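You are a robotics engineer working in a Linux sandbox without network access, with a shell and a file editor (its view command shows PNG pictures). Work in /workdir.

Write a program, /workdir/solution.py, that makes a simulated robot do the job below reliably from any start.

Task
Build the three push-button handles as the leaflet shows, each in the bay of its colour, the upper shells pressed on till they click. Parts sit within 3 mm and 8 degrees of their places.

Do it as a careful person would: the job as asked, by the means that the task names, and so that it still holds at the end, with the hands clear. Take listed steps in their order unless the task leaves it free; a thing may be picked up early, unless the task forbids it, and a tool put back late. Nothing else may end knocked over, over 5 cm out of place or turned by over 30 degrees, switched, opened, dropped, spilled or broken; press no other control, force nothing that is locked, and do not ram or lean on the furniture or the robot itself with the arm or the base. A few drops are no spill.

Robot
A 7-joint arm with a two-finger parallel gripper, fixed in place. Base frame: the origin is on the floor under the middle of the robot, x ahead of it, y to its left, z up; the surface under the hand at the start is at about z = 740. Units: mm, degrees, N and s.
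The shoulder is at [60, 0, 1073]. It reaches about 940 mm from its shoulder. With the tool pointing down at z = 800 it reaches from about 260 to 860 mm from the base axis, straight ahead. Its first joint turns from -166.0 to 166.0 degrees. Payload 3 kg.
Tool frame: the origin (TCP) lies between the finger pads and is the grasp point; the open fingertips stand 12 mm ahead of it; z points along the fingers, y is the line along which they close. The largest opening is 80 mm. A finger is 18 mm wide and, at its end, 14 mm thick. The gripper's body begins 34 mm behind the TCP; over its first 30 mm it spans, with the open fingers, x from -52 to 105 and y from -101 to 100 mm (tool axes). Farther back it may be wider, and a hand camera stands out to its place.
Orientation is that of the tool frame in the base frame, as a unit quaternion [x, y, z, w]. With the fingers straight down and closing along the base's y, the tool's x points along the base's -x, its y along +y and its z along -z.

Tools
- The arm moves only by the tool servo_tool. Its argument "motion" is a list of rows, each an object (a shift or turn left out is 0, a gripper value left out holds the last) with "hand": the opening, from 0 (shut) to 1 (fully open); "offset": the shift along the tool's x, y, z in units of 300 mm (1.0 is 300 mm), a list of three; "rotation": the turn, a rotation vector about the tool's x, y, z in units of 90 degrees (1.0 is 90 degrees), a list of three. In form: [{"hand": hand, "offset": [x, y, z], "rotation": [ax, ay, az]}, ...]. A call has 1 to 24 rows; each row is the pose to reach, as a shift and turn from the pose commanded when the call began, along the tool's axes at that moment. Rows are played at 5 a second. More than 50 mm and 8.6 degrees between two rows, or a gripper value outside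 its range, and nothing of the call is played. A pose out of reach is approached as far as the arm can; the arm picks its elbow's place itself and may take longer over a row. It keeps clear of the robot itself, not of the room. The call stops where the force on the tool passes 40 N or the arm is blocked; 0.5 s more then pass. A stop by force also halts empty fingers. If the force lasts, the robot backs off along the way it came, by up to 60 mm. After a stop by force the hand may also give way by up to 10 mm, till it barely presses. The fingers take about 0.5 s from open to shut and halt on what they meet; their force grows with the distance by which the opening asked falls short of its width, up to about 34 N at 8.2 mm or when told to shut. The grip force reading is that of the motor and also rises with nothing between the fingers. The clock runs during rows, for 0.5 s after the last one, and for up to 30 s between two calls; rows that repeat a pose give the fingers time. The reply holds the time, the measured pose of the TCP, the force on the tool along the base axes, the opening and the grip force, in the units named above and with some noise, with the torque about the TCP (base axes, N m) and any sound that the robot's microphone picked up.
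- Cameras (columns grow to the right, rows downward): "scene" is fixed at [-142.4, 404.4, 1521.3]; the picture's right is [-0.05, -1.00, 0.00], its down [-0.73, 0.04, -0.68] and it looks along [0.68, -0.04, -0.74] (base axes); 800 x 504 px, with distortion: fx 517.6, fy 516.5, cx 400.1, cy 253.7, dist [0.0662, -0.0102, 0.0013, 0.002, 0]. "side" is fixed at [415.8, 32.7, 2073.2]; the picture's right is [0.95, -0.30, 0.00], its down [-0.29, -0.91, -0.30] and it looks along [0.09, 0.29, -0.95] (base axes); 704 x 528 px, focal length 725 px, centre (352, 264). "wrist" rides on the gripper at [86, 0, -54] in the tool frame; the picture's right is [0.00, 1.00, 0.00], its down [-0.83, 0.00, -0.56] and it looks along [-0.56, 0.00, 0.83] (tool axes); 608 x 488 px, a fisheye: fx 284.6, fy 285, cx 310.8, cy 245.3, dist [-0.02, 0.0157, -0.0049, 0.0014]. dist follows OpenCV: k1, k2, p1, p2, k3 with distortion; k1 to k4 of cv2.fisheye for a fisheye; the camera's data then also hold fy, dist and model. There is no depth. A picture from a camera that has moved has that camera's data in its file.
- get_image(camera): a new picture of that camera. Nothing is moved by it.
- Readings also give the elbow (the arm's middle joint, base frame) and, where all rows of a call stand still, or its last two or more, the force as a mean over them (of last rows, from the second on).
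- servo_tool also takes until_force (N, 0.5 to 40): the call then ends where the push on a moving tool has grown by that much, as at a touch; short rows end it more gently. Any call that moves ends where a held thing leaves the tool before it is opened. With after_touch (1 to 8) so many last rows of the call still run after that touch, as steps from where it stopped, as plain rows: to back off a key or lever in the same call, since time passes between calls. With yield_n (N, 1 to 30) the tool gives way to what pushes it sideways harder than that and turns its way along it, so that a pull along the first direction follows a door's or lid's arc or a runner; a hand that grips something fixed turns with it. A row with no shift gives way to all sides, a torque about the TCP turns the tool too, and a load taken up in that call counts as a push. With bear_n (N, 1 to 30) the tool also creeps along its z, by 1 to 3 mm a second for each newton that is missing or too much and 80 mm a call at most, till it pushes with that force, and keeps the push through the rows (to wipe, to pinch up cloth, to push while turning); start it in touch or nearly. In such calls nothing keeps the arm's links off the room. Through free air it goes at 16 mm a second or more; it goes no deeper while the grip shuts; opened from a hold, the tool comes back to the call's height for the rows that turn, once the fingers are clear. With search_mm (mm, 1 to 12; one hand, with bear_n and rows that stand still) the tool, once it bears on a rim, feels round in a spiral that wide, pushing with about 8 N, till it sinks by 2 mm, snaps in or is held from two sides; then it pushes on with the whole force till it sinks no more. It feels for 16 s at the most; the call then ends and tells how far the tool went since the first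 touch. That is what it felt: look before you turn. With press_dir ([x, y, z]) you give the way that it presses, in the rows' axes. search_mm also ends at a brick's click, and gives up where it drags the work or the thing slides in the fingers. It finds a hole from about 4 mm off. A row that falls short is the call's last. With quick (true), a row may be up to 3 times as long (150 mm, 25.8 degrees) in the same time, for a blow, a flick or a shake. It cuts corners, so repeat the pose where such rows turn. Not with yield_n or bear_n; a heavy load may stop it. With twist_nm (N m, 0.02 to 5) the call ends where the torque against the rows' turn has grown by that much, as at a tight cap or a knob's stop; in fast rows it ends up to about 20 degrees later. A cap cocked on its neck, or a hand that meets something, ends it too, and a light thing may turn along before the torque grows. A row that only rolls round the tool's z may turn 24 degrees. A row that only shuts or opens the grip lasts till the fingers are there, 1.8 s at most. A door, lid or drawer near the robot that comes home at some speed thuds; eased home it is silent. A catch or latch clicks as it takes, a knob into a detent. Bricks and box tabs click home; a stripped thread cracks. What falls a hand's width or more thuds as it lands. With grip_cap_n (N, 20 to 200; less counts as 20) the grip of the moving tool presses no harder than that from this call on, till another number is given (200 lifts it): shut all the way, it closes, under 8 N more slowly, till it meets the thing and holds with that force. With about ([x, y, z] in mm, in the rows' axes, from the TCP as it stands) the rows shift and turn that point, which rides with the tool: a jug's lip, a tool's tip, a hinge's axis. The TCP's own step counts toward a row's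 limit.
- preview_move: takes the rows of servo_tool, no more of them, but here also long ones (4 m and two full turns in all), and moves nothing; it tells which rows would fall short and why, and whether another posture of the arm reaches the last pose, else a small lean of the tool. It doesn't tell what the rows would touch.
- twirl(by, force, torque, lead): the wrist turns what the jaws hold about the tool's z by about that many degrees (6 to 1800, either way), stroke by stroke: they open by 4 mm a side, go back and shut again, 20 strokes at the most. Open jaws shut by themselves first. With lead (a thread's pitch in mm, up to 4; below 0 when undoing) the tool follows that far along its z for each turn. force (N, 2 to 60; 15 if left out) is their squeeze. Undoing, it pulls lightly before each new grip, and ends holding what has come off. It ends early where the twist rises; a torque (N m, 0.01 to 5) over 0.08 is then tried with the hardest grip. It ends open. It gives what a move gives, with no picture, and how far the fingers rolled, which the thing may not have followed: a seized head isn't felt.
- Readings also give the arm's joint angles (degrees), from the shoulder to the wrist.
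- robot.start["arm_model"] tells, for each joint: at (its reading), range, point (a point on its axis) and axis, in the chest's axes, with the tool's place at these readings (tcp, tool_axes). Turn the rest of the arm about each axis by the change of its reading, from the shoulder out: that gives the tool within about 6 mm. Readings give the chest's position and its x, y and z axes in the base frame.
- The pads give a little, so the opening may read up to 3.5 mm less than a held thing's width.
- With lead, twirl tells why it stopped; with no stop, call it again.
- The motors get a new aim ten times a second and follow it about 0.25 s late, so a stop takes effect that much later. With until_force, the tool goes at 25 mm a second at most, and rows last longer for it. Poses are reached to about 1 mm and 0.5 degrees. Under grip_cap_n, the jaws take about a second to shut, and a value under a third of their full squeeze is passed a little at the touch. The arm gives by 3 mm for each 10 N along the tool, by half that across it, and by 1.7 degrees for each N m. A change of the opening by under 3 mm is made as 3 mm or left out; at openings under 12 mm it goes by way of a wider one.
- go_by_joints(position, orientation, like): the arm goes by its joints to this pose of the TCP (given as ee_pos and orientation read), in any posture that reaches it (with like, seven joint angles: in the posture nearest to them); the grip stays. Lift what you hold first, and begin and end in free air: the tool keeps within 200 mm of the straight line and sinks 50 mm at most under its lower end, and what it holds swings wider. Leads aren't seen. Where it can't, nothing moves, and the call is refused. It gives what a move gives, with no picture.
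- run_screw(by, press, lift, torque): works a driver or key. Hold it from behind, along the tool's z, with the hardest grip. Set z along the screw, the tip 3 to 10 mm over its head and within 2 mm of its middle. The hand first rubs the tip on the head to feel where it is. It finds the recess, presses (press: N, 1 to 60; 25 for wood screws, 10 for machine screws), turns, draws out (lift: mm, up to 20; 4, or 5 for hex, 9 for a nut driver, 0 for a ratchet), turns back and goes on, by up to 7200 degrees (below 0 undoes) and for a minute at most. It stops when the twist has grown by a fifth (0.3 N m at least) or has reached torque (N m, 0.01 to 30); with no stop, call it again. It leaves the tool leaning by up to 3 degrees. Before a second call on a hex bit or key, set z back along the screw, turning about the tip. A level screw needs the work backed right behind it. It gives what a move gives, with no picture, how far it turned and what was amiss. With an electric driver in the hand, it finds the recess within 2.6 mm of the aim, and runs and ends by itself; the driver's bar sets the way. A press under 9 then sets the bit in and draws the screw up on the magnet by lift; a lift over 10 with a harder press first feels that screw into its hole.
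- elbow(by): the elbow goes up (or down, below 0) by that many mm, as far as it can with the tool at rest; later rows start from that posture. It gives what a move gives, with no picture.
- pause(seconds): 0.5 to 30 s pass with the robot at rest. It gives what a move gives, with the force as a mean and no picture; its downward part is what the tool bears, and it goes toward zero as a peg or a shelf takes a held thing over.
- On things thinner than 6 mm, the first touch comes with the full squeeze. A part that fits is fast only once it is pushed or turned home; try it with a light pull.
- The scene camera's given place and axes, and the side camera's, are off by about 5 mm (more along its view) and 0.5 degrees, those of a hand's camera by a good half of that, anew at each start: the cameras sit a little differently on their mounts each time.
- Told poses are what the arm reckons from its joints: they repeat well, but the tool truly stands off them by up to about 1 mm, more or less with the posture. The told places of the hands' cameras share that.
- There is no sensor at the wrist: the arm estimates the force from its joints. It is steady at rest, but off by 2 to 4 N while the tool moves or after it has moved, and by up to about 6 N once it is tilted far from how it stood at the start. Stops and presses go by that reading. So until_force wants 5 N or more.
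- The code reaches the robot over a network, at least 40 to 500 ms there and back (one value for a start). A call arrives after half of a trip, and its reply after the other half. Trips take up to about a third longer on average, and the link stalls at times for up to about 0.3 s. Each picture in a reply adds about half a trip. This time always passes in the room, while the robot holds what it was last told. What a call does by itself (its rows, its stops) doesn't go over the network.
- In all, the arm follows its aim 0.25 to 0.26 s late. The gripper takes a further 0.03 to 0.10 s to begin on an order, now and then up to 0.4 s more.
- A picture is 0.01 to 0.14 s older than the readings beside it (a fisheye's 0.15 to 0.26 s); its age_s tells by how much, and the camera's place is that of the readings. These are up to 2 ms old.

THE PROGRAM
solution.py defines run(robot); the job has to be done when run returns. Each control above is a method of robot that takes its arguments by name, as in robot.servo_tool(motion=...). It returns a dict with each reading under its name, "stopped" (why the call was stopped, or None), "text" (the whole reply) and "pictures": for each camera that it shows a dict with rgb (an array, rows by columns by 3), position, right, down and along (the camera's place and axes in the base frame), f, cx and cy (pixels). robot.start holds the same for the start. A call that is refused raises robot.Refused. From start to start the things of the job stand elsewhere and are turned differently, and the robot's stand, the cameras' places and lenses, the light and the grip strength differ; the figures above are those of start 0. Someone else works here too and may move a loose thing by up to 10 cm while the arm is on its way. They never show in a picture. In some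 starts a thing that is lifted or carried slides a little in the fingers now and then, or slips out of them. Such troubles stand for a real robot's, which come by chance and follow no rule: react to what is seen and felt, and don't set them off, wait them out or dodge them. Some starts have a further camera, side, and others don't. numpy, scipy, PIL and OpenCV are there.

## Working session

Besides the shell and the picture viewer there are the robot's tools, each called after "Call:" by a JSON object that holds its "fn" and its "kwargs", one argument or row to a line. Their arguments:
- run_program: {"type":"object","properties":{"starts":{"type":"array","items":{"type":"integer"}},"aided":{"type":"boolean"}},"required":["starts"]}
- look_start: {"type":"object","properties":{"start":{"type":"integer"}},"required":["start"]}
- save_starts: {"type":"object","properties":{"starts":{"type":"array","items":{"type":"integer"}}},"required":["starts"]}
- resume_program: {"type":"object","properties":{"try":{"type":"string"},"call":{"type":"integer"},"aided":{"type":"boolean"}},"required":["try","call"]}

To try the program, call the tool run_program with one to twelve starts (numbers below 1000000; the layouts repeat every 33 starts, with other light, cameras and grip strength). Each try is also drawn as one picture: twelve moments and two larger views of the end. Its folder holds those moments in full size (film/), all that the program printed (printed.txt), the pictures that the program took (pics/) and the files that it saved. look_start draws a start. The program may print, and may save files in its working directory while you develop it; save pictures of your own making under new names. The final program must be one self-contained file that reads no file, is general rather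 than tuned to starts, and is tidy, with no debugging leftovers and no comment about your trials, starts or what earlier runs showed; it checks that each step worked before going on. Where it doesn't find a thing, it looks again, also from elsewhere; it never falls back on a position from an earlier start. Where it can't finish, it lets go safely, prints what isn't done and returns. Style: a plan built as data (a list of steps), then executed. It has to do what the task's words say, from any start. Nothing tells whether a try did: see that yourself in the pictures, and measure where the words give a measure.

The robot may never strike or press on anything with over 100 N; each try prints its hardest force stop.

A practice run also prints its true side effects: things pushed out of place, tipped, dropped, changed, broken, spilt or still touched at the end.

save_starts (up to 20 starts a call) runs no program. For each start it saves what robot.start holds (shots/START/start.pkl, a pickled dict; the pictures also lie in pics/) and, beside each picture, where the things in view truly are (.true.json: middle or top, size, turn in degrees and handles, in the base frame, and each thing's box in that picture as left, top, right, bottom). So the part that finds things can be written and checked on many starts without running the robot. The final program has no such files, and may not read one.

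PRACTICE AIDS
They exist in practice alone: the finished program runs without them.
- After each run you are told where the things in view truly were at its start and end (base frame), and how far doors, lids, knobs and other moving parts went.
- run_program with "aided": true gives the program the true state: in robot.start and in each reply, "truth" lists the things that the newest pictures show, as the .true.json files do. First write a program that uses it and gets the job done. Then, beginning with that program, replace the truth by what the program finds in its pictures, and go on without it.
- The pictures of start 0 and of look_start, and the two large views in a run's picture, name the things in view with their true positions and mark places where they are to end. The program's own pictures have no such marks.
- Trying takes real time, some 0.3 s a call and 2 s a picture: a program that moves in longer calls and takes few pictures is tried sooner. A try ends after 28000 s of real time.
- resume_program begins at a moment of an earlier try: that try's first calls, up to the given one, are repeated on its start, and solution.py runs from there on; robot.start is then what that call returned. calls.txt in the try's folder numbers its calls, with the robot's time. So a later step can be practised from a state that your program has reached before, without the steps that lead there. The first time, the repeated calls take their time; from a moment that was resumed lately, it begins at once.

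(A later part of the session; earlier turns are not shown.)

```bash
cd /workdir; wc -l src/*.py dev/*.py | tail -50; cat src/a_base.py src/b_view.py src/c_shape.py
```

```text
    39 dev/e3.py
    11 dev/k1.py
    23 dev/lib.py
    10 dev/m1.py
    26 dev/m2.py
    18 dev/m3.py
     7 dev/m4.py
    26 dev/m5.py
    17 dev/m6.py
    35 dev/measure.py
    38 dev/mot.py
    16 dev/orth.py
    35 dev/p1.py
    32 dev/p2.py
    33 dev/p3.py
    16 dev/p4.py
    23 dev/rp.py
     5 dev/t1.py
    24 dev/t10.py
    34 dev/t11.py
    22 dev/t12.py
    21 dev/t13.py
     8 dev/t14.py
     8 dev/t15.py
    12 dev/t16.py
     5 dev/t17.py
    15 dev/t18.py
    39 dev/t19.py
    13 dev/t2.py
     6 dev/t20.py
    15 dev/t21.py
    19 dev/t22.py
    25 dev/t23.py
     5 dev/t24.py
    11 dev/t25.py
    11 dev/t26.py
    15 dev/t27.py
     7 dev/t28.py
    18 dev/t29.py
    45 dev/t3.py
    14 dev/t30.py
    22 dev/t4.py
     5 dev/t5.py
    14 dev/t6.py
     5 dev/t7.py
     8 dev/t8.py
    15 dev/t9.py
    90 dev/trace.py
     9 dev/truth.py
  3135 total
import copy
import itertools
import math

import cv2
import numpy as np
from scipy import ndimage
from scipy.spatial import ConvexHull
from scipy.spatial.transform import Rotation

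# ---------------------------------------------------------------- poses (4 x 4, mm)

X, Y, Z = np.eye(3)


def pose(place=(0, 0, 0), axes=None):
    T = np.eye(4)
    T[:3, 3] = place
    if axes is not None:
        T[:3, :3] = axes
    return T


def shift(x, y, z):
    return pose((x, y, z))


def turn(axis, degrees):
    return pose(axes=cv2.Rodrigues(np.asarray(axis, float) * math.radians(degrees))[0])


def twist(v):
    """The pose for a shift v[:3] and a rotation vector v[3:] in radians."""
    return pose(v[:3], cv2.Rodrigues(np.array(v[3:6], float))[0])


def inv(T):
    return pose(-T[:3, :3].T @ T[:3, 3], T[:3, :3].T)


def apply(T, points):
    return np.asarray(points, float) @ T[:3, :3].T + T[:3, 3]


def spread(poses, points):
    """The points as each of many poses carries them."""
    return points @ poses[:, :3, :3].transpose(0, 2, 1) + poses[:, None, :3, 3]


def grid(xs, ys, z=0.0):
    x, y = np.meshgrid(xs, ys, indexing="ij")
    return np.stack([x, y, np.full(x.shape, float(z))], -1)


def ramp(x, zero, one):
    return np.clip((x - zero) / (one - zero), 0, 1)


def rotvec(T):
    return Rotation.from_matrix(T[:3, :3]).as_rotvec()


def apart(A, B):
    """Distance (mm) and angle (degrees) between two poses."""
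    cos = (np.sum(A[:3, :3] * B[:3, :3]) - 1) / 2
    return np.linalg.norm(A[:3, 3] - B[:3, 3]), math.degrees(math.acos(min(1.0, max(-1.0, cos))))


def unit(v):
    v = np.asarray(v, float)
    return v / (np.linalg.norm(v, axis=-1, keepdims=True) + 1e-12)


def heading(v):
    return math.degrees(math.atan2(v[1], v[0]))


def align(a, b):
    """The smallest turn that takes direction a to direction b."""
    axis = np.cross(a, b)
    return turn(unit(axis), math.degrees(math.atan2(np.linalg.norm(axis), np.dot(a, b))))


def about(point, T):
    """T carried out about a point instead of the origin."""
    return pose(point) @ T @ pose(-np.asarray(point, float))


def tool_pose(reading):
    return pose(reading["ee_pos"], Rotation.from_quat(reading["orientation"]).as_matrix())


def lean(tool):
    """How far the fingers point away from straight down, in degrees."""
    return np.degrees(np.arccos(np.clip(-tool[..., 2, 2], -1, 1)))


DOWN = pose(axes=np.diag([-1.0, 1.0, -1.0]))

# ---------------------------------------------------------------- pictures


class View:
    """One picture with its camera: projection, rays and sampling; arm: given if the camera is the hand's."""

    def __init__(self, picture, arm=None):
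        u, _, vt = np.linalg.svd(np.array([picture[k] for k in ("right", "down", "along")], float).T)
        self.told = pose(picture["position"], u @ vt)
        self.pose = self.told @ arm.mount if arm and arm.mount is not None else self.told
        self.focal = np.array([picture["f"], picture.get("fy", picture["f"])], float)
        self.centre = np.array([picture["cx"], picture["cy"]], float)
        self.fisheye = picture.get("model") == "fisheye"
        self.dist = np.array(picture.get("dist", np.zeros(5)), float)
        self.image = cv2.GaussianBlur(np.asarray(picture["rgb"], np.float32), (0, 0), 0.6)
        self.usable = np.ones(self.image.shape[:2], np.uint8)
        if arm:
            self.tool = self.told @ arm.tool_from_camera
            self.mask_hand(arm.gap, 2.5 if arm.mount is None else 0.7)
        self.cast = np.array(arm.cast if arm else (0, 0), np.float32)
        level = cv2.GaussianBlur(self.image.mean(2), (0, 0), 1.5)[..., None] + 30
        gx, gy = (cv2.Scharr(self.image, cv2.CV_32F, *d) / (32 * level) for d in ((1, 0), (0, 1)))
        self.tensor = np.stack([(gx * gx).mean(2), (gx * gy).mean(2), (gy * gy).mean(2)], -1)

    def tint(self, pixels):
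        """log(red / green) and log(blue / green), free of the camera's colour cast."""
        logs = np.log(self.sample(pixels) + 6)
        return logs[..., [0, 2]] - logs[..., 1:2] - self.cast

    @property
    def eye(self):
        return self.pose[:3, 3]

    def within(self, frame):
        """The same picture with its camera given in another frame."""
        view = copy.copy(self)
        view.pose = inv(frame) @ self.pose
        return view

    def mask_hand(self, gap, margin):
        """Mark the fingers, the gripper's body and the lens's dark rim as of no use."""
        rows, columns = np.indices(self.usable.shape)
        self.usable[np.hypot(columns - self.centre[0], rows - self.centre[1]) > 1.04 * self.focal[0]] = 0
        for piece in fingers(gap, tip=9.5):
            outline = cv2.convexHull(np.round(self.project(apply(self.tool, piece))).astype(np.int32))
            cv2.fillConvexPoly(self.usable, outline, 0)
        rim = self.project(apply(self.tool, [(9, y, -32.5) for y in np.linspace(-150, 150, 31)]))
        self.usable[rows > np.interp(columns[0], rim[:, 0], rim[:, 1])] = 0
        size = 2 * round(3 * margin) + 1
        self.usable = cv2.erode(self.usable, np.ones((size, size), np.uint8), borderValue=0)

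    def lens(self, q):
        """Pixels of points given in the camera's own frame."""
        k = self.dist
        if self.fisheye:
            r = np.hypot(q[..., 0], q[..., 1]) + 1e-9
            t = np.arctan2(r, q[..., 2])
            s = t * t
            flat = q[..., :2] * (t * (1 + s * (k[0] + s * (k[1] + s * (k[2] + s * k[3])))) / r)[..., None]
        else:
            flat = np.clip(q[..., :2] / np.maximum(q[..., 2:], 1e-3), -1.5, 1.5)
            x, y = flat[..., 0], flat[..., 1]
            s = x * x + y * y
            g = 1 + s * (k[0] + s * (k[1] + s * k[4]))
            flat = np.stack([x * g + 2 * k[2] * x * y + k[3] * (s + 2 * x * x),
                             y * g + k[2] * (s + 2 * y * y) + 2 * k[3] * x * y], -1)
        return flat * self.focal + self.centre

    def project(self, points):
        return self.lens((np.asarray(points, float) - self.eye) @ self.pose[:3, :3])

    def rays(self, pixels):
        pixels = np.asarray(pixels, float)
        flat = (pixels - self.centre) / self.focal
        for _ in range(6):
            if self.fisheye:
                t = np.linalg.norm(flat, axis=-1, keepdims=True) + 1e-9
                q = np.concatenate([flat * np.sin(t) / t, np.cos(t)], -1)
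            else:
                q = np.concatenate([flat, np.ones_like(flat[..., :1])], -1)
            flat = flat + (pixels - self.lens(q)) / self.focal
        return unit(q) @ self.pose[:3, :3].T

    def on_level(self, pixels, z):
        d = self.rays(pixels)
        return self.eye + d * ((z - self.eye[2]) / d[..., 2])[..., None]

    def sample(self, pixels, layer=None, how=cv2.INTER_LINEAR):
        """Values of the picture (or of a layer of its size) at any array of pixels."""
        layer = self.image if layer is None else layer
        flat = np.asarray(pixels, np.float32).reshape(-1, 2)
        grid = np.zeros((len(flat) // 512 + 1, 512, 2), np.float32)
        grid.reshape(-1, 2)[:len(flat)] = flat
        values = cv2.remap(layer, grid, None, how).reshape((-1,) + layer.shape[2:])
        return values[:len(flat)].reshape(np.shape(pixels)[:-1] + layer.shape[2:])

    def shows(self, pixels):
        return self.sample(pixels, self.usable, cv2.INTER_NEAREST) > 0

# ---------------------------------------------------------------- shapes made of convex pieces


def box(xs, ys, zs):
    return np.array(list(itertools.product(xs, ys, zs)), float)


def ring(radius, z, x=0.0, n=24):
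    a = np.arange(n) * 2 * np.pi / n
    return np.c_[x + radius * np.cos(a), radius * np.sin(a), np.full(n, float(z))]


def rounded(half_x, half_y, radius, z, n=6):
    """The outline of a rectangle with round corners."""
    out = []
    for k, (sx, sy) in enumerate(((1, 1), (-1, 1), (-1, -1), (1, -1))):
        a = (k + np.linspace(0, 1, n)) * np.pi / 2
        out.append(np.c_[sx * (half_x - radius) + radius * np.cos(a),
                         sy * (half_y - radius) + radius * np.sin(a), np.full(n, float(z))])
    return np.vstack(out)


def loop(points):
    return list(zip(points, np.roll(points, -1, 0)))


def skin(pieces, step):
    """Points about a step apart on the faces of convex pieces, corners included, and their normals."""
    rows = []
    for hull in map(ConvexHull, pieces):
        found = []
        for corners, plane in zip(hull.points[hull.simplices], hull.equations):
            n = math.ceil(2 * np.linalg.norm(corners - np.roll(corners, 1, 0), axis=1).max() / step)
            mix = np.array([(i, j, n - i - j) for i in range(n + 1) for j in range(n + 1 - i)]) / n
            found.append(np.c_[mix @ corners, np.tile(plane[:3], (len(mix), 1))])
        found = np.vstack(found)
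        off_middle = np.linalg.norm(found[:, :3] - hull.points.mean(0), axis=1)
        found = found[np.argsort(-off_middle, kind="stable")]
        cells = np.round((found[:, :3] - hull.points.mean(0)) / step)
        rows.append(found[np.unique(cells, axis=0, return_index=True)[1]])
    return np.hsplit(np.vstack(rows), 2)


class Solid:
    """A union of convex pieces, each given by its corner points."""

    def __init__(self, pieces):
        self.hulls = [ConvexHull(p) for p in pieces]
        self.pieces = [h.points[h.vertices] for h in self.hulls]
        self.corners = np.vstack(self.pieces)
        planes = [h.equations[np.unique(h.equations.round(4), axis=0, return_index=True)[1]] for h in self.hulls]
        self.planes = np.vstack(planes)
        self.first = np.cumsum([0] + [len(p) for p in planes[:-1]])
        self.low, self.high = self.corners.min(0), self.corners.max(0)
        self.middle = (self.low + self.high) / 2
        self.radius = np.linalg.norm(self.corners - self.middle, axis=1).max()

    def placed(self, T):
        return [apply(T, piece) for piece in self.pieces]

    def depths(self, points):
        """For each point and piece, about how far outside the piece it lies."""
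        return np.maximum.reduceat(points @ self.planes[:, :3].T + self.planes[:, 3], self.first, axis=1)

    def distance(self, points):
        return self.depths(points).min(1)

    def hides(self, points, eye, grow=-0.08):
        """Whether the solid lies between each point and the eye."""
        start = points @ self.planes[:, :3].T + self.planes[:, 3] - grow
        slope = (eye - points) @ self.planes[:, :3].T
        slope[np.abs(slope) < 1e-9] = 1e-9
        t = -start / slope
        enter = np.maximum.reduceat(np.where(slope < 0, t, 0), self.first, axis=1)
        leave = np.minimum.reduceat(np.where(slope > 0, t, 1), self.first, axis=1)
        return (np.maximum(enter, 0) < np.minimum(leave, 1)).any(1)


class Shape(Solid):
    """A solid with points along its edges and along lines drawn on it.

    lines: (segments, the direction they show from); brinks: (from, to, normal, normal) of edges that show
    only against what lies behind them; skip: tells which edge points to leave out;
    screens: simpler pieces that stand for the solid in hiding things.
    """

    def __init__(self, pieces, lines=(), brinks=(), step=1.5, skip=None, screens=None):
        super().__init__(pieces)
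        self.screen = Solid(screens) if screens else self
        edges = [(a, b, n, n, -1) for segments, n in lines for a, b in segments] + [(*edge, -2) for edge in brinks]
        for owner, h in enumerate(self.hulls):
            for i, corner in itertools.product(range(len(h.simplices)), range(3)):
                j = h.neighbors[i, corner]
                if j > i and h.equations[i, :3] @ h.equations[j, :3] < 0.9999:
                    a, b = h.points[np.delete(h.simplices[i], corner)]
                    edges.append((a, b, h.equations[i, :3], h.equations[j, :3], owner))
        rows = []
        for number, (a, b, n1, n2, owner) in enumerate(edges):
            a, b = np.asarray(a, float), np.asarray(b, float)
            length = np.linalg.norm(b - a)
            n = max(1, round(length / step))
            rows += [np.r_[a + (b - a) * (k + 0.5) / n, (b - a) / length, n1, n2, length / n, owner, number]
                     for k in range(n)]
        rows = np.array(rows)
        buried = self.depths(rows[:, :3]) < 0.02
        buried[np.arange(len(rows)), np.maximum(rows[:, 13], 0).astype(int)] = False
        drop = buried.any(1) | (skip(rows[:, :3]) if skip else False)
        rows = rows[(rows[:, 13] < 0) | ~drop]
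        self.points, self.along, self.left, self.right = (rows[:, i:i + 3] for i in (0, 3, 6, 9))
        self.length, self.edge = rows[:, 12], rows[:, 14].astype(int)
        self.sharp = np.sum(self.left * self.right, 1) < 0.6
        self.sharp[rows[:, 13] < 0] = rows[rows[:, 13] < 0, 13] == -1

    def seen(self, eye):
        """The edge points that show from there, and which of them lie on the outline."""
        sight = unit(eye - self.points)
        a, b = np.einsum("ij,ij->i", sight, self.left), np.einsum("ij,ij->i", sight, self.right)
        outline = a * b < 0
        index = np.flatnonzero(outline | (self.sharp & (np.minimum(a, b) > 0.15)))
        index = index[~self.screen.hides(self.points[index], eye)]
        return index, outline[index]
```

```bash
cd /workdir; cat src/d_models.py src/d_parts.py src/e_fit.py
```

```text
# ---------------------------------------------------------------- the kit
# Each part's frame is that of the finished handle: x away from the colour label, z up.

COLOURS = ("red", "yellow", "teal")
BAY_Y = {"red": 62.0, "yellow": 0.0, "teal": -62.0}
TABLE_LEVEL, PLATE = 740.0, 8.0


def rectangle(xs, ys, z):
    return loop(np.array([(xs[0], ys[0], z), (xs[1], ys[0], z), (xs[1], ys[1], z), (xs[0], ys[1], z)], float))


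def shell_body(height):
    """A shell's outside with its round back at z = 0."""
    insets = [(7.7 - 7.7 * math.sin(a), 9 - 9 * math.cos(a)) for a in np.radians((0, 25, 47, 68, 90))]
    return np.vstack([rounded(39 - d, 17 - d, 11 - d, z) for d, z in insets + [(0, height)]])


def shell_walls(z0, z1):
    return ([box((-32, 32), (14.2 * s, 16.8 * s), (z0, z1)) for s in (1, -1)]
            + [box((36.2, 38.8), (-11, 11), (z0, z1))]
            + [box((-38.8, -36.2), (6.5 * s, 11 * s), (z0, z1)) for s in (1, -1)])


def inner_rim(z):
    return [(a, b) for a, b in loop(rounded(36, 14, 8, z)) if a[0] + b[0] > -71.9]


def in_notch(points):
    return (points[:, 0] < -38) & (np.abs(points[:, 1]) < 6.3)


def lower_shell():
    ribs = [((x + d, 7.2 * s, 12), (x + d, 13.5 * s, 12)) for x in (-28.5, -8.5) for d in (-1.1, 1.1) for s in (1, -1)]
    ribs += [((x + d, -6, 9.2), (x + d, 6, 9.2)) for x in (-29, -9, -37.5) for d in (-1.5, 1.5)]
    ribs += [((-38.9, 6.3 * s, 15), (-36, 6.3 * s, 15)) for s in (1, -1)]
    pocket = [((23.5, -11, 11.6), (23.5, 11, 11.6)), ((21.4, -8, 12.4), (21.4, 8, 12.4))]
    for s in (1, -1):
        pocket += [((4, y * s, z), (20, y * s, z)) for y, z in ((9.4, 12.4), (11.5, 11.5))]
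        pocket += [((x, 4.5 * s, z), (x, 11 * s, z)) for x, z in ((0.5, 11.5), (2.6, 12.2))]
    eye = np.vstack([ring(4.5, z, 41.5, 12) for z in (6, 10)])
    return Shape([shell_body(15), eye], [(inner_rim(15) + ribs + pocket, Z)], step=2,
                 skip=lambda p: in_notch(p) & (p[:, 2] > 9),
                 screens=shell_walls(8, 14.9) + [shell_body(9) * (0.99, 0.98, 0.97) + (0, 0, 0.1)])


def upper_shell():
    body = shell_body(15) * (1, 1, -1) + (0, 0, 15)
    lip = np.vstack([rounded(35, 13.5, 8, z, 3) for z in (-3, 1)])
    notch = [((-39, -6.3, 6.3), (-39, 6.3, 6.3))] + [((-39, 6.3 * s, 0), (-39, 6.3 * s, 6.3)) for s in (1, -1)]
    hole = [(a, b, n, unit(((12, 0, 0) - (a + b) / 2) * (1, 1, 0)))
            for z, n in ((15.1, Z), (12.2, -Z)) for a, b in loop(ring(7.25, z, 12))]
    return Shape([body, lip], [(notch, -X), (inner_rim(0), -Z)], hole, step=2, screens=[box((-34, 34), (-13, 13), (1, 8))],
                 skip=lambda p: (in_notch(p) & (p[:, 2] < 6)) | (p[:, 2] < -0.1))


def socket():
    return Shape([box((-18, 18), (-6, 6), (-6, 6)), box((-14, -11), (-9, 9), (-9, 9))])


def catch():
    mouth = rectangle((-4.2, 4.2), (-4.2, 4.2), 19)
    foot = rectangle((-3.2, 3.2), (-3.2, 3.2), 0)
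    return Shape([box((-8, 8), (-8, 8), (0, 19)), box((-13.4, -7), (-2.8, 2.8), (0, 11.7))], [(mouth, Z), (foot, -Z)])


def button():
    return Shape([np.vstack([ring(r, z) for r, z in rings]) for rings in (
        ((2, 0), (2.8, 1), (2.8, 9)), ((9.5, 8), (9.5, 10.5)), ((7, 9), (7, 18.5), (5.5, 20)))])


def jig(walls=True):
    pieces, labels = [box((-62, 62), (-100, 100), (-PLATE, 0))], []
    wall = ((0, 0), (0, 8), (1.2, 10.2), (4, 10.2), (4, 0))
    for y in BAY_Y.values():
        labels += rectangle((-58.5, -46.5), (y - 16, y + 16), 0.3)
        pieces.append([(-39.5 - d, y + w, z) for d, z in wall for w in (-18, 18)])
        for s in (1, -1):
            pieces += [[(e * x, y + s * (17.5 + d), z) for d, z in wall for x in (17.7, 42.5)] for e in (1, -1)]
            pieces.append([(39.5 + d, y + s * w, z) for d, z in wall for w in (6, 18)])
    return Shape(pieces if walls else pieces[:1], [(labels, Z)], step=2.5, skip=lambda p: p[:, 2] < -1)


def board(half_width, fittings=()):
    return Shape([box((-110, 110), (-half_width, half_width), (0, 9))] + list(fittings), step=4, skip=lambda p: p[:, 2] < 1)


CUPS = [np.vstack([ring(7, z, -70, 12) for z in (8, 19)]) + (0, y, 0) for y in (-52, 0, 52)]
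BOARDS = (board(85), board(80, CUPS + [box((56, 79), (-70, 70), (8, 19))]))
JIG, BARE_JIG = jig(), jig(walls=False)
TIP = 12.3  # how far the finger tips stand ahead of the TCP


def fingers(gap, tip=TIP):
    """The convex pieces of both fingers in the tool frame."""
    h = gap / 2
    pieces = [box((-9, 9), (h, h + 14), (-6.5, tip)),
              np.vstack([box((-9, 9), (h + 7, h + 14), (-6.5,)), box((-10, 10), (h + 12, h + 26), (-23,))]),
              box((-10, 10), (h + 12, h + 26), (-34, -23))]
    return pieces + [p * (1, -1, 1) for p in pieces]

# ---------------------------------------------------------------- what is known of each kind of part


class Kind:
    """A kind of part.

    seat: its place in the bay; rests: the ways it can lie, upright first;
    coats: its colours in the order of painting, as (name, convex patch, the direction it shows from or None);
    seems: how much higher than it is its bevels and its shadow make it look on a top.
    """

    def __init__(self, name, shape, seat, rests, coats, seems=0.0):
        self.name, self.shape, self.seat, self.coats, self.seems = name, shape, shift(*seat), coats, seems
        self.is_shell, self.is_round = name in ("lower", "upper"), name == "button"
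        self.rests = [shift(0, 0, -apply(R, shape.corners)[:, 2].min()) @ R for R in rests]
        step = 3.5 if self.is_shell else 2.0
        points, normals = skin(shape.pieces, step)
        outside = shape.distance(points + 0.3 * normals) > 0
        self.skin, self.normals, self.patch = points[outside], normals[outside], step ** 2
        self.paint = np.full(len(self.skin), coats[0][0], object)
        for paint, patch, _ in coats:
            self.paint[((self.skin > patch.min(0) - 0.1) & (self.skin < patch.max(0) + 0.1)).all(1)] = paint


def kinds():
    flat = np.eye(4)
    shell_rests = [flat, turn(X, 180), turn(X, 90), turn(X, -90)]
    lower, metal, white, black, upper = lower_shell(), socket(), catch(), button(), upper_shell()
    body, nose = white.pieces
    return [
        Kind("lower", lower, (0, 0, 0), shell_rests, [("own", p, None) for p in lower.pieces]),
        Kind("socket", metal, (-21, 0, 15), [turn(Y, 5.9), turn(Y, 90), turn(Y, -90)],
             [("metal", p, None) for p in metal.pieces], -1.4),
        Kind("catch", white, (12, 0, 3), [flat, turn(X, 90), turn(X, -90), turn(Y, 90), turn(X, 180)],
             [("brass", nose, None), ("white", body, None), ("brass", np.minimum(nose, (-8.3, 9, 19)), -X)], 0.8),
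        Kind("button", black, (12, 0, 14), [flat, turn(Y, 47), turn(Y, 107), turn(Y, 180)],
             [("dark", p, None) for p in black.pieces]),
        Kind("upper", upper, (0, 0, 15), shell_rests,
             [("own", p, None) for p in upper.pieces] + [("hole", ring(7, 15, 12), Z)])]


KINDS = {kind.name: kind for kind in kinds()}
SHELLS = [KINDS["lower"], KINDS["upper"]]
INNARDS = [KINDS["socket"], KINDS["catch"], KINDS["button"]]


class Part:
    """One part on the bench; bay is set once it has been put in."""

    def __init__(self, kind, colour, T):
        self.kind, self.colour, self.pose, self.bay = kind, colour, T, None

    @property
    def middle(self):
        return apply(self.pose, self.kind.shape.middle)

    @property
    def pieces(self):
        return self.kind.shape.placed(self.pose)
# ---------------------------------------------------------------- fitting shapes to the edges in pictures


SWELL = 0.2  # by how much bevels and glare may make a thing look thicker or thinner


class Match:
    """The edges of a shape at pose T, each paired with the likeliest edge of the picture."""

    def __init__(self, view, shape, T, reach, blockers=()):
        index, outline = shape.seen(apply(inv(T), view.eye))
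        points = apply(T, shape.points[index])
        pixels = view.project(points)
        keep = view.shows(pixels)
        for other, where in blockers:
            back = inv(where)
            keep &= ~other.hides(apply(back, points), apply(back, view.eye), 0.3)
        self.index, self.outline, self.points, pixels = index[keep], outline[keep], points[keep], pixels[keep]
        slopes = (view.project(self.points[:, None] + 0.1 * np.eye(3)) - pixels[:, None]) / 0.1
        tangent = np.einsum("ni,nij->nj", shape.along[self.index] @ T[:3, :3].T, slopes)
        self.length = np.linalg.norm(tangent, axis=1) * shape.length[self.index]
        n = unit(tangent[:, ::-1] * (1, -1))
        self.slope = np.einsum("nij,nj->ni", slopes, n)
        self.outward = np.sum(self.slope * (unit(shape.left + shape.right)[self.index] @ T[:3, :3].T), 1)
        steps = np.arange(-math.ceil(reach) - 1, math.ceil(reach) + 2)
        tensor = view.sample(pixels[:, None] + steps[:, None] * n[:, None], view.tensor)
        across = np.einsum("nsk,nk->ns", tensor, np.c_[n[:, 0] ** 2, 2 * n[:, 0] * n[:, 1], n[:, 1] ** 2])
        straight = (across / (tensor[..., 0] + tensor[..., 2] + 1e-7))[:, 1:-1]
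        g = np.sqrt(np.maximum(across, 0))
        before, here, after = g[:, :-2], g[:, 1:-1], g[:, 2:]
        offset = steps[1:-1] + np.clip((after - before) / (2 * (2 * here - before - after) + 1e-7), -0.5, 0.5)
        quality = ((here >= before) & (here > after)) * straight ** 2 * here ** 2 / (here ** 2 + 0.018 ** 2)
        best = (quality * here ** 0.35 * np.exp(-(offset / reach) ** 2)).argmax(1)
        rows = np.arange(len(best))
        self.offset, self.quality = offset[rows, best], quality[rows, best]
        self.weight = self.length * self.quality / (1 + (self.offset / (0.4 * reach)) ** 2) ** 1.5
        self.hit = self.quality * np.exp(-0.5 * (self.offset / 0.8) ** 2)

    def rows(self, T):
        """How the offsets change when the shape shifts along and turns about the axes of T."""
        return np.c_[self.slope @ T[:3, :3], np.cross(self.points - T[:3, 3], self.slope) @ T[:3, :3]]


def adjust(views, shape, T, reaches, mm=30.0, degrees=30.0, blockers=(), slack=0.5):
    """The pose near T at which a shape's edges lie on those of the pictures, and the pose that each picture sees.

    mm, degrees: how far it may be from T, along and about the base axes; slack: how far a camera's place may be off.
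    """
    count, middle = len(views), shape.middle
    spreads = np.r_[np.broadcast_to(mm, 3), np.radians(np.broadcast_to(degrees, 3)), [slack] * 3 * count, SWELL]
    prior, centre, start, x = np.diag(spreads ** -2.0), apply(T, middle), T, np.zeros(len(spreads))
    seen = [T] * count
    for reach in reaches:
        H, b = prior.copy(), -prior @ x
        for k, view in enumerate(views):
            m = Match(view, shape, seen[k], reach, blockers)
            J = np.zeros((len(m.offset), len(x)))
            J[:, :6], J[:, 6 + 3 * k:9 + 3 * k], J[:, -1] = m.rows(pose(apply(T, middle))), m.slope, m.outward
            weight = m.weight / max(1.0, reach / 2) ** 2
            H, b = H + J.T @ (J * weight[:, None]), b + J.T @ (weight * (m.offset - x[-1] * m.outward))
        x = x + np.linalg.solve(H, b)
        T = about(centre, twist(x[:6])) @ start
        seen = [pose(offset) @ T for offset in x[6:-1].reshape(-1, 3)]
    return T, seen


def agreement(views, shape, T, blockers=()):
    """The share of the shape's visible edges that the pictures show there."""
    matches = [Match(view, shape, T, 2, blockers) for view in views]
    return sum(m.hit @ m.length for m in matches) / (sum(m.length.sum() for m in matches) + 20)


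def calibrate(views, T):
    """How the camera sits on its mount, and the jig's pose, from pictures taken with the hand turned.

    Each picture is allowed a small error of its own, as the arm stands a little off its told pose.
    """
    mount, own = np.eye(4), np.zeros((len(views), 6))
    prior = np.diag([1e-1] * 3 + [1e4] * 3 + [1e-3] * 6)
    loose = np.diag(np.repeat([0.4, math.radians(0.1)], 3) ** -2)
    for reach in (16, 16, 14, 12, 10, 8, 6, 6, 5, 4, 3, 2.5, 2, 2, 2):
        H, b, kept = prior.copy(), np.zeros(12), []
        for view, error in zip(views, own):
            view.pose = view.told @ mount @ twist(error)
            m = Match(view, JIG if reach < 3 else BARE_JIG, T, reach)
            J, weight = np.c_[-m.rows(view.pose), m.rows(T)], m.weight / min(9, max(1, reach / 2) ** 2)
            Hk, bk = J.T @ (J * weight[:, None]), J.T @ (weight * m.offset)
            give, pull = np.linalg.inv(Hk[:6, :6] + loose), bk[:6] - loose @ error
            H, b = H + Hk - Hk[:, :6] @ give @ Hk[:6], b + bk - Hk[:, :6] @ give @ pull
            kept.append((give, pull, Hk[:6]))
        step = np.linalg.solve(H, b)
        own += [give @ (pull - tie @ step) for give, pull, tie in kept]
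        mount, T = mount @ twist(step[:6]), T @ twist(step[6:])
    for view, error in zip(views, own):
        view.pose = view.told @ mount @ twist(error)
    return mount, T
```

```bash
cd /workdir; cat src/f_colour.py src/g_kin.py src/h_bench.py src/i_arm.py
```

```text
# ---------------------------------------------------------------- colours, and finding the jig by them

WARM = np.array([0.6, -0.8], np.float32)


def colour_shares(tint):
    """How much each pixel looks like each of the colours on the bench."""
    a, b = tint[..., 0], tint[..., 1]
    warmth = tint @ WARM
    red, teal = ramp(a + 0.8 * b, 0.2, 0.45), ramp(-a, 0.2, 0.45)
    yellow = ramp(-b - 0.6 * np.maximum(a, 0), 0.42, 0.62)
    plain = ramp(warmth, 0.25, 0.1)
    return {"red": red, "teal": teal, "yellow": yellow, "grey": plain * (1 - teal) * (1 - red),
            "wood": np.clip(1 - red - teal - yellow - plain, 0, 1)}


def spot_jig(view, level, warmth):
    """The likeliest rough pose of the grey plate with its three labels, and a score from 0 to 1.

    warmth: the colour cast supposed for the camera.
    """
    cell = 4.0
    places = grid(np.arange(-400, 1050, cell), np.arange(-1000, 1000, cell), level + PLATE)
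    pixels = view.project(places)
    shown = view.shows(pixels) & ((places - view.eye) @ view.pose[:3, 2] > 0)
    tint = view.tint(pixels) - warmth * WARM
    shares = {k: np.where(shown, s, 0.25).astype(np.float32) for k, s in colour_shares(tint).items()}
    around = [a + (b - a) * u for a, b in rectangle((-72, 72), (-110, 110), 0) for u in np.arange(0, 1, 0.1)]
    pattern = [("grey", grid(np.arange(-36, 57, 8), np.arange(-92, 93, 12)), 0.375), ("wood", np.array(around), 0.25)]
    pattern += [(c, grid([-52.5], BAY_Y[c] + np.arange(-12, 13, 4)), 0.125) for c in COLOURS]
    labelled = cv2.dilate(shares["red"] + shares["teal"], np.ones((51, 51))) > 0.5
    likely = labelled & (cv2.blur(shares["grey"], (25, 25)) > 0.45)
    likely[:35] = likely[-35:] = likely[:, :35] = likely[:, -35:] = False
    cells = np.flatnonzero(likely)
    best = (0.0, None)
    for yaw in range(0, 360, 4) if len(cells) else ():
        score = 0
        for colour, points, weight in pattern:
            steps = np.round(apply(turn(Z, yaw), points.reshape(-1, 3)) / cell).astype(int) @ (shown.shape[1], 1, 0)
            score = score + weight * shares[colour].ravel()[cells[:, None] + steps].mean(1)
        if score.max() > best[0]:
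            best = (score.max(), pose(places.reshape(-1, 3)[cells[score.argmax()]]) @ turn(Z, yaw))
    return best


def spot_jig_in(view):
    return max((spot_jig(view, TABLE_LEVEL, warmth) for warmth in (0.06, 0.18)), key=lambda found: found[0])

# ---------------------------------------------------------------- the arm's joints


class Kinematics:
    """The arm's links for any joint angles, and joint angles with the elbow up for any tool pose."""

    def __init__(self, start):
        model = start["arm_model"]
        chest = pose(start["chest position"], np.array(start["chest axes"], float).T)
        self.at = np.radians(model["at"])
        self.range = np.radians(model["range"])
        self.axes = unit(np.array(model["axis"]) @ chest[:3, :3].T)
        self.points = apply(chest, model["point"])
        self.tool = tool_pose(start)
        self.cross = np.cross(np.eye(3)[None], self.axes[:, None])
        self.shoulder = self.points[0]

    def chain(self, q):
        """For postures q (n x 7, radians): the joints' points and axes, and the tool's poses."""
        angle = (q - self.at)[..., None, None]
        turns = np.eye(3) + np.sin(angle) * self.cross + (1 - np.cos(angle)) * (self.cross @ self.cross)
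        R, t = np.tile(np.eye(3), (len(q), 1, 1)), np.zeros((len(q), 3))
        points, axes = np.empty((len(q), 7, 3)), np.empty((len(q), 7, 3))
        for j in range(7):
            points[:, j], axes[:, j] = R @ self.points[j] + t, R @ self.axes[j]
            R = R @ turns[:, j]
            t = points[:, j] - R @ self.points[j]
        T = np.tile(np.eye(4), (len(q), 1, 1))
        T[:, :3, :3], T[:, :3, 3] = R @ self.tool[:3, :3], R @ self.tool[:3, 3] + t
        return points, axes, T

    def solve(self, goals):
        """Postures for tool poses, and whether each one reaches its pose."""
        goals = np.asarray(goals).reshape(-1, 4, 4)
        out = goals[:, :3, 3] - 200 * goals[:, :3, 2] - self.shoulder
        q = np.tile(np.radians([0.0, 30, 0, 100, 0, 50, 0]), (len(goals), 1))
        q[:, 0] = np.arctan2(out[:, 1], out[:, 0])
        rest = self.chain(q)[2][:, :3, :3].transpose(0, 2, 1) @ goals[:, :3, :3]
        roll = np.arctan2(rest[:, 1, 0] - rest[:, 0, 1], rest[:, 0, 0] + rest[:, 1, 1])
        middle = self.range[6].mean()
        q[:, 6] = (roll - middle + np.pi) % (2 * np.pi) - np.pi + middle
        low, high = self.range[:, 0] + 0.06, self.range[:, 1] - 0.06
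        low[3] = math.radians(31)
        free = [0, 1, 3, 4, 5, 6]
        for step in range(21):
            points, axes, T = self.chain(q)
            error = np.c_[goals[:, :3, 3] - T[:, :3, 3],
                          200 * Rotation.from_matrix(goals[:, :3, :3] @ T[:, :3, :3].transpose(0, 2, 1)).as_rotvec()]
            if step == 20 or np.abs(error).max() < 0.02:
                break
            J = np.concatenate([np.cross(axes, T[:, None, :3, 3] - points), 200 * axes], 2)[:, free]
            move = np.linalg.solve(J @ J.transpose(0, 2, 1) + 30 * np.eye(6), J @ error[..., None])[..., 0]
            q[:, free] += move / np.maximum(1, np.abs(move).max(1, keepdims=True) / 0.5)
            q = np.clip(q, low, high)
        return q, np.abs(error).max(1) < 0.5


# ---------------------------------------------------------------- the bench and the room that the hand needs
# The furniture is given in the jig's frame: the jig is screwed to the bench.

TABLE = ((-390, 195), (-412, 352))
FURNITURE = [
    box((-470, 520), (-560, -425), (-PLATE, 2000)),  # side wall
    box((430, 520), (-560, 800), (-PLATE, 2000)),  # back wall
    box((-92, 117), (355, 487), (-PLATE, 16)),  # the other kit's board
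    box((-75, 105), (368, 475), (-PLATE, 65)),  # its parts
    box((-70, 70), (515, 700), (-PLATE, 40)),  # its jig
] + [np.vstack([box((196, 400), ys, (-PLATE,)), box((350, 360), ys, (262,))])  # the leaflets
     for ys in ((-213, 213), (353, 780))]

FINGER_SKIN = np.vstack([skin(fingers(0)[:1], 4)[0], skin(fingers(0)[1:3], 8)[0]])
BODY_SKIN = np.vstack([
    skin([np.vstack([box((-20, 20), (-101, 101), (-34,)), box((-31, 31), (-101, 101), (-70, -100))])], 13)[0],
    skin([box((72, 107), (-20, 20), (-83, -49)), box((-52, -29), (-17, 17), (-83, -47)),
          box((30, 75), (-8, 8), (-100, -65))], 13)[0],
    skin([np.vstack([ring(1, z) * (48, 92, 1) for z in (-100, -160)]),
          np.vstack([ring(52, z) for z in (-160, -275)])], 30)[0]])
BALL = unit(np.array([p for p in itertools.product((-1, 0, 1), repeat=3) if any(p)]))
CAMERA = np.array([86.0, 0, -54])


def finger_points(gap):
    one = FINGER_SKIN + (0, gap / 2, 0)
    return np.vstack([one, one * (1, -1, 1)])


class Relief:
    """The height of everything on the bench, on a millimetre grid in the jig's frame."""

    ORIGIN = np.array([-470, -560])

    def __init__(self, frame, heights=None):
        self.frame, self.back = frame, inv(frame)
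        self.heights = np.full((990, 1360), -PLATE, np.float32) if heights is None else heights
        self.widened = {0: self.heights}

    def plus(self, pieces):
        """A copy with further convex pieces (base frame) standing on it."""
        heights = self.heights.copy()
        for piece in pieces:
            hull = ConvexHull(apply(self.back, piece) - np.r_[self.ORIGIN, 0])
            low = np.maximum(np.floor(hull.min_bound[:2]), 0).astype(int)
            high = np.minimum(np.ceil(hull.max_bound[:2]) + 1, heights.shape).astype(int)
            if (high <= low).any():
                continue
            x, y = np.ogrid[low[0]:high[0], low[1]:high[1]]
            top = np.full(high - low, hull.max_bound[2], np.float32)
            for a, b, c, d in hull.equations[hull.equations[:, 2] > 0.02]:
                np.minimum(top, -(a * x + b * y + d) / c, out=top)
            inside = np.zeros(top.shape, np.uint8)
            outline = cv2.convexHull(np.round(16 * (hull.points[:, :2] - low)[:, ::-1]).astype(np.int32))
            cv2.fillConvexPoly(inside, outline, 1, shift=4)
            window = heights[low[0]:high[0], low[1]:high[1]]
            np.maximum(window, top, out=window, where=inside > 0)
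        return Relief(self.frame, heights)

    def above(self, points, radius=0):
        """How high each point stands over all that is within a radius of it."""
        if radius not in self.widened:
            disc = cv2.getStructuringElement(cv2.MORPH_ELLIPSE, (2 * radius + 1,) * 2)
            self.widened[radius] = cv2.dilate(self.heights, disc)
        local = apply(self.back, points)
        cell = np.clip(local[..., :2] - self.ORIGIN + 0.5, 0, np.array(self.heights.shape) - 1).astype(int)
        return local[..., 2] - self.widened[radius][cell[..., 0], cell[..., 1]]

    def free_radius(self, spots):
        """How far it is from spots of the bare table (jig's frame) to the nearest thing."""
        distance = cv2.distanceTransform((self.heights < 0.5 - PLATE).astype(np.uint8), cv2.DIST_L2, 5)
        return distance[tuple((spots[:, :2] - self.ORIGIN).astype(int).T)]

    def clears(self, poses, points, radius, height):
        return self.above(spread(poses, points), radius).min(1) >= height

# ---------------------------------------------------------------- moving


class Stuck(Exception):
    """A step could not be done this time."""


class NoWay(Stuck):
    """The hand has no free way to a pose, and has not moved."""


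class Arm:
    """Moves of the tool, all given as poses in the base frame."""

    def __init__(self, robot):
        self.robot = robot
        self.kinematics = Kinematics(robot.start)
        self.reading, self.aim = robot.start, tool_pose(robot.start)
        self.tool_from_camera = inv(View(robot.start["pictures"]["wrist"]).told) @ self.aim
        self.mount, self.cast, self.clicks = None, (0, 0), 0

    @property
    def at(self):
        return tool_pose(self.reading)

    @property
    def gap(self):
        return min(self.reading["finger_gap"], 80.0)

    def note(self, reading, aim):
        """Take in the reply to a move toward a pose; tells whether the move ran to its end."""
        self.reading = reading
        self.clicks += any(sound in str(reading.get("heard")) for sound in ("snap", "click"))
        self.aim = self.at if reading["stopped"] or apart(aim, self.at)[0] > 15 else aim
        return not reading["stopped"]

    def line(self, goal, step=30.0, gap=None, **options):
        """Go straight to a pose; tells whether the move ran to its end."""
        while True:
            change = inv(self.aim) @ goal
            offset, rotation = change[:3, 3], np.degrees(rotvec(change))
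            n = max(1, math.ceil(np.linalg.norm(offset) / step), math.ceil(np.linalg.norm(rotation) / 6))
            shares = np.arange(1, min(n, 24) + 1) / n
            rows = [{"offset": (offset * k / 300).tolist(), "rotation": (rotation * k / 90).tolist()} for k in shares]
            if gap is not None:
                rows[0]["hand"] = gap / 80
            aim = self.aim @ twist(np.r_[offset, np.radians(rotation)] * shares[-1])
            ended = self.note(self.robot.servo_tool(motion=rows, **options), aim)
            if n <= 24 or not ended or self.aim is not aim:
                return ended

    def set_gap(self, *gaps):
        """Move the fingers through these openings in turn."""
        self.note(self.robot.servo_tool(motion=[{"hand": min(1.0, gap / 80)} for gap in gaps]), self.aim)

    def rise(self, height):
        return self.line(shift(0, 0, height) @ self.aim, 12)

    def feel_round(self, width):
        """Bear down lightly and feel round in a spiral till the held part sinks."""
        down = -self.aim[2, :3]
        self.note(self.robot.servo_tool(motion=[{}, {}], bear_n=8, search_mm=width, press_dir=down.tolist()), self.aim)
        self.aim = self.at

    def picture(self):
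        self.note(self.robot.pause(seconds=0.5), self.aim)
        return View(self.robot.get_image(camera="wrist")["pictures"]["wrist"], self)

    def links_clear(self, relief, joints, margin):
        """Whether the wrist and the forearm keep off everything, for each set of joint points."""
        elbow, wrist = joints[:, 3], joints[:, 4]
        balls = [wrist[:, None] + 68 * BALL] + [(wrist + (elbow - wrist) * k)[:, None] + 60 * BALL for k in (0.25, 0.5)]
        return relief.above(np.concatenate(balls, 1), 12).min(1) >= margin

    def reaches(self, relief, tools):
        """Which tool poses the arm can take with its links clear."""
        if not len(tools):
            return np.zeros(0, bool)
        postures, fine = self.kinematics.solve(tools)
        return fine & self.links_clear(relief, self.kinematics.chain(postures)[0], 5)

    def way_is_free(self, relief, postures, points):
        """Whether a move by the joints through these postures keeps clear, or no less so than its ends are."""
        way = np.vstack([np.linspace(a, b, 8 + int(np.abs(b - a).max() * 25)) for a, b in zip(postures, postures[1:])])
        joints, _, tools = self.kinematics.chain(way)
        moved = spread(tools, points)
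        for radius, height in ((4, 4), (12, 12)):
            slack = relief.above(moved, radius).min(1)
            if slack.min() < height <= slack[[0, -1]].min():
                return False
        return relief.above(moved, 1).min() > 1 and self.links_clear(relief, joints, 0).all()

    def travel(self, relief, goal, load=None):
        """Go to a pose through free air, over everything between; load: points of what the fingers hold."""
        start = self.at
        points = np.vstack([finger_points(self.gap)[::3], BODY_SKIN] + ([] if load is None else [load]))
        for rise, via in itertools.product((0, 25, 60, 120), (False, True)):
            up, over = shift(0, 0, rise) @ start, shift(0, 0, rise) @ goal
            stops = [over]
            if via:
                middle = apply(relief.frame, (-120, 0, 0))
                stops = [pose(np.r_[0.4 * T[:2, 3] + 0.6 * middle[:2], T[2, 3]], T[:3, :3]) for T in (up, over)] + stops
            postures, fine = self.kinematics.solve([up] + stops)
            here = np.radians(self.reading["joint angles"])
            first = here if rise == 0 or not fine[0] else postures[0]
            if fine[1:].all() and self.way_is_free(relief, np.vstack([first, postures[1:]]), points):
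                break
        else:
            raise NoWay("no free way for the hand")
        if rise and not self.line(up):
            raise Stuck("the hand met something on its way up")
        for stop, posture in zip(stops, postures[1:]):
            try:
                self.note(self.robot.go_by_joints(
                    position=stop[:3, 3].tolist(), like=np.degrees(posture).tolist(),
                    orientation=Rotation.from_matrix(stop[:3, :3]).as_quat().tolist()), stop)
            except self.robot.Refused:
                self.line(stop)
            if self.reading["stopped"]:
                raise Stuck("the hand met something on its way")
        if rise and not self.line(goal):
            raise Stuck("the hand met something on its way down")
```

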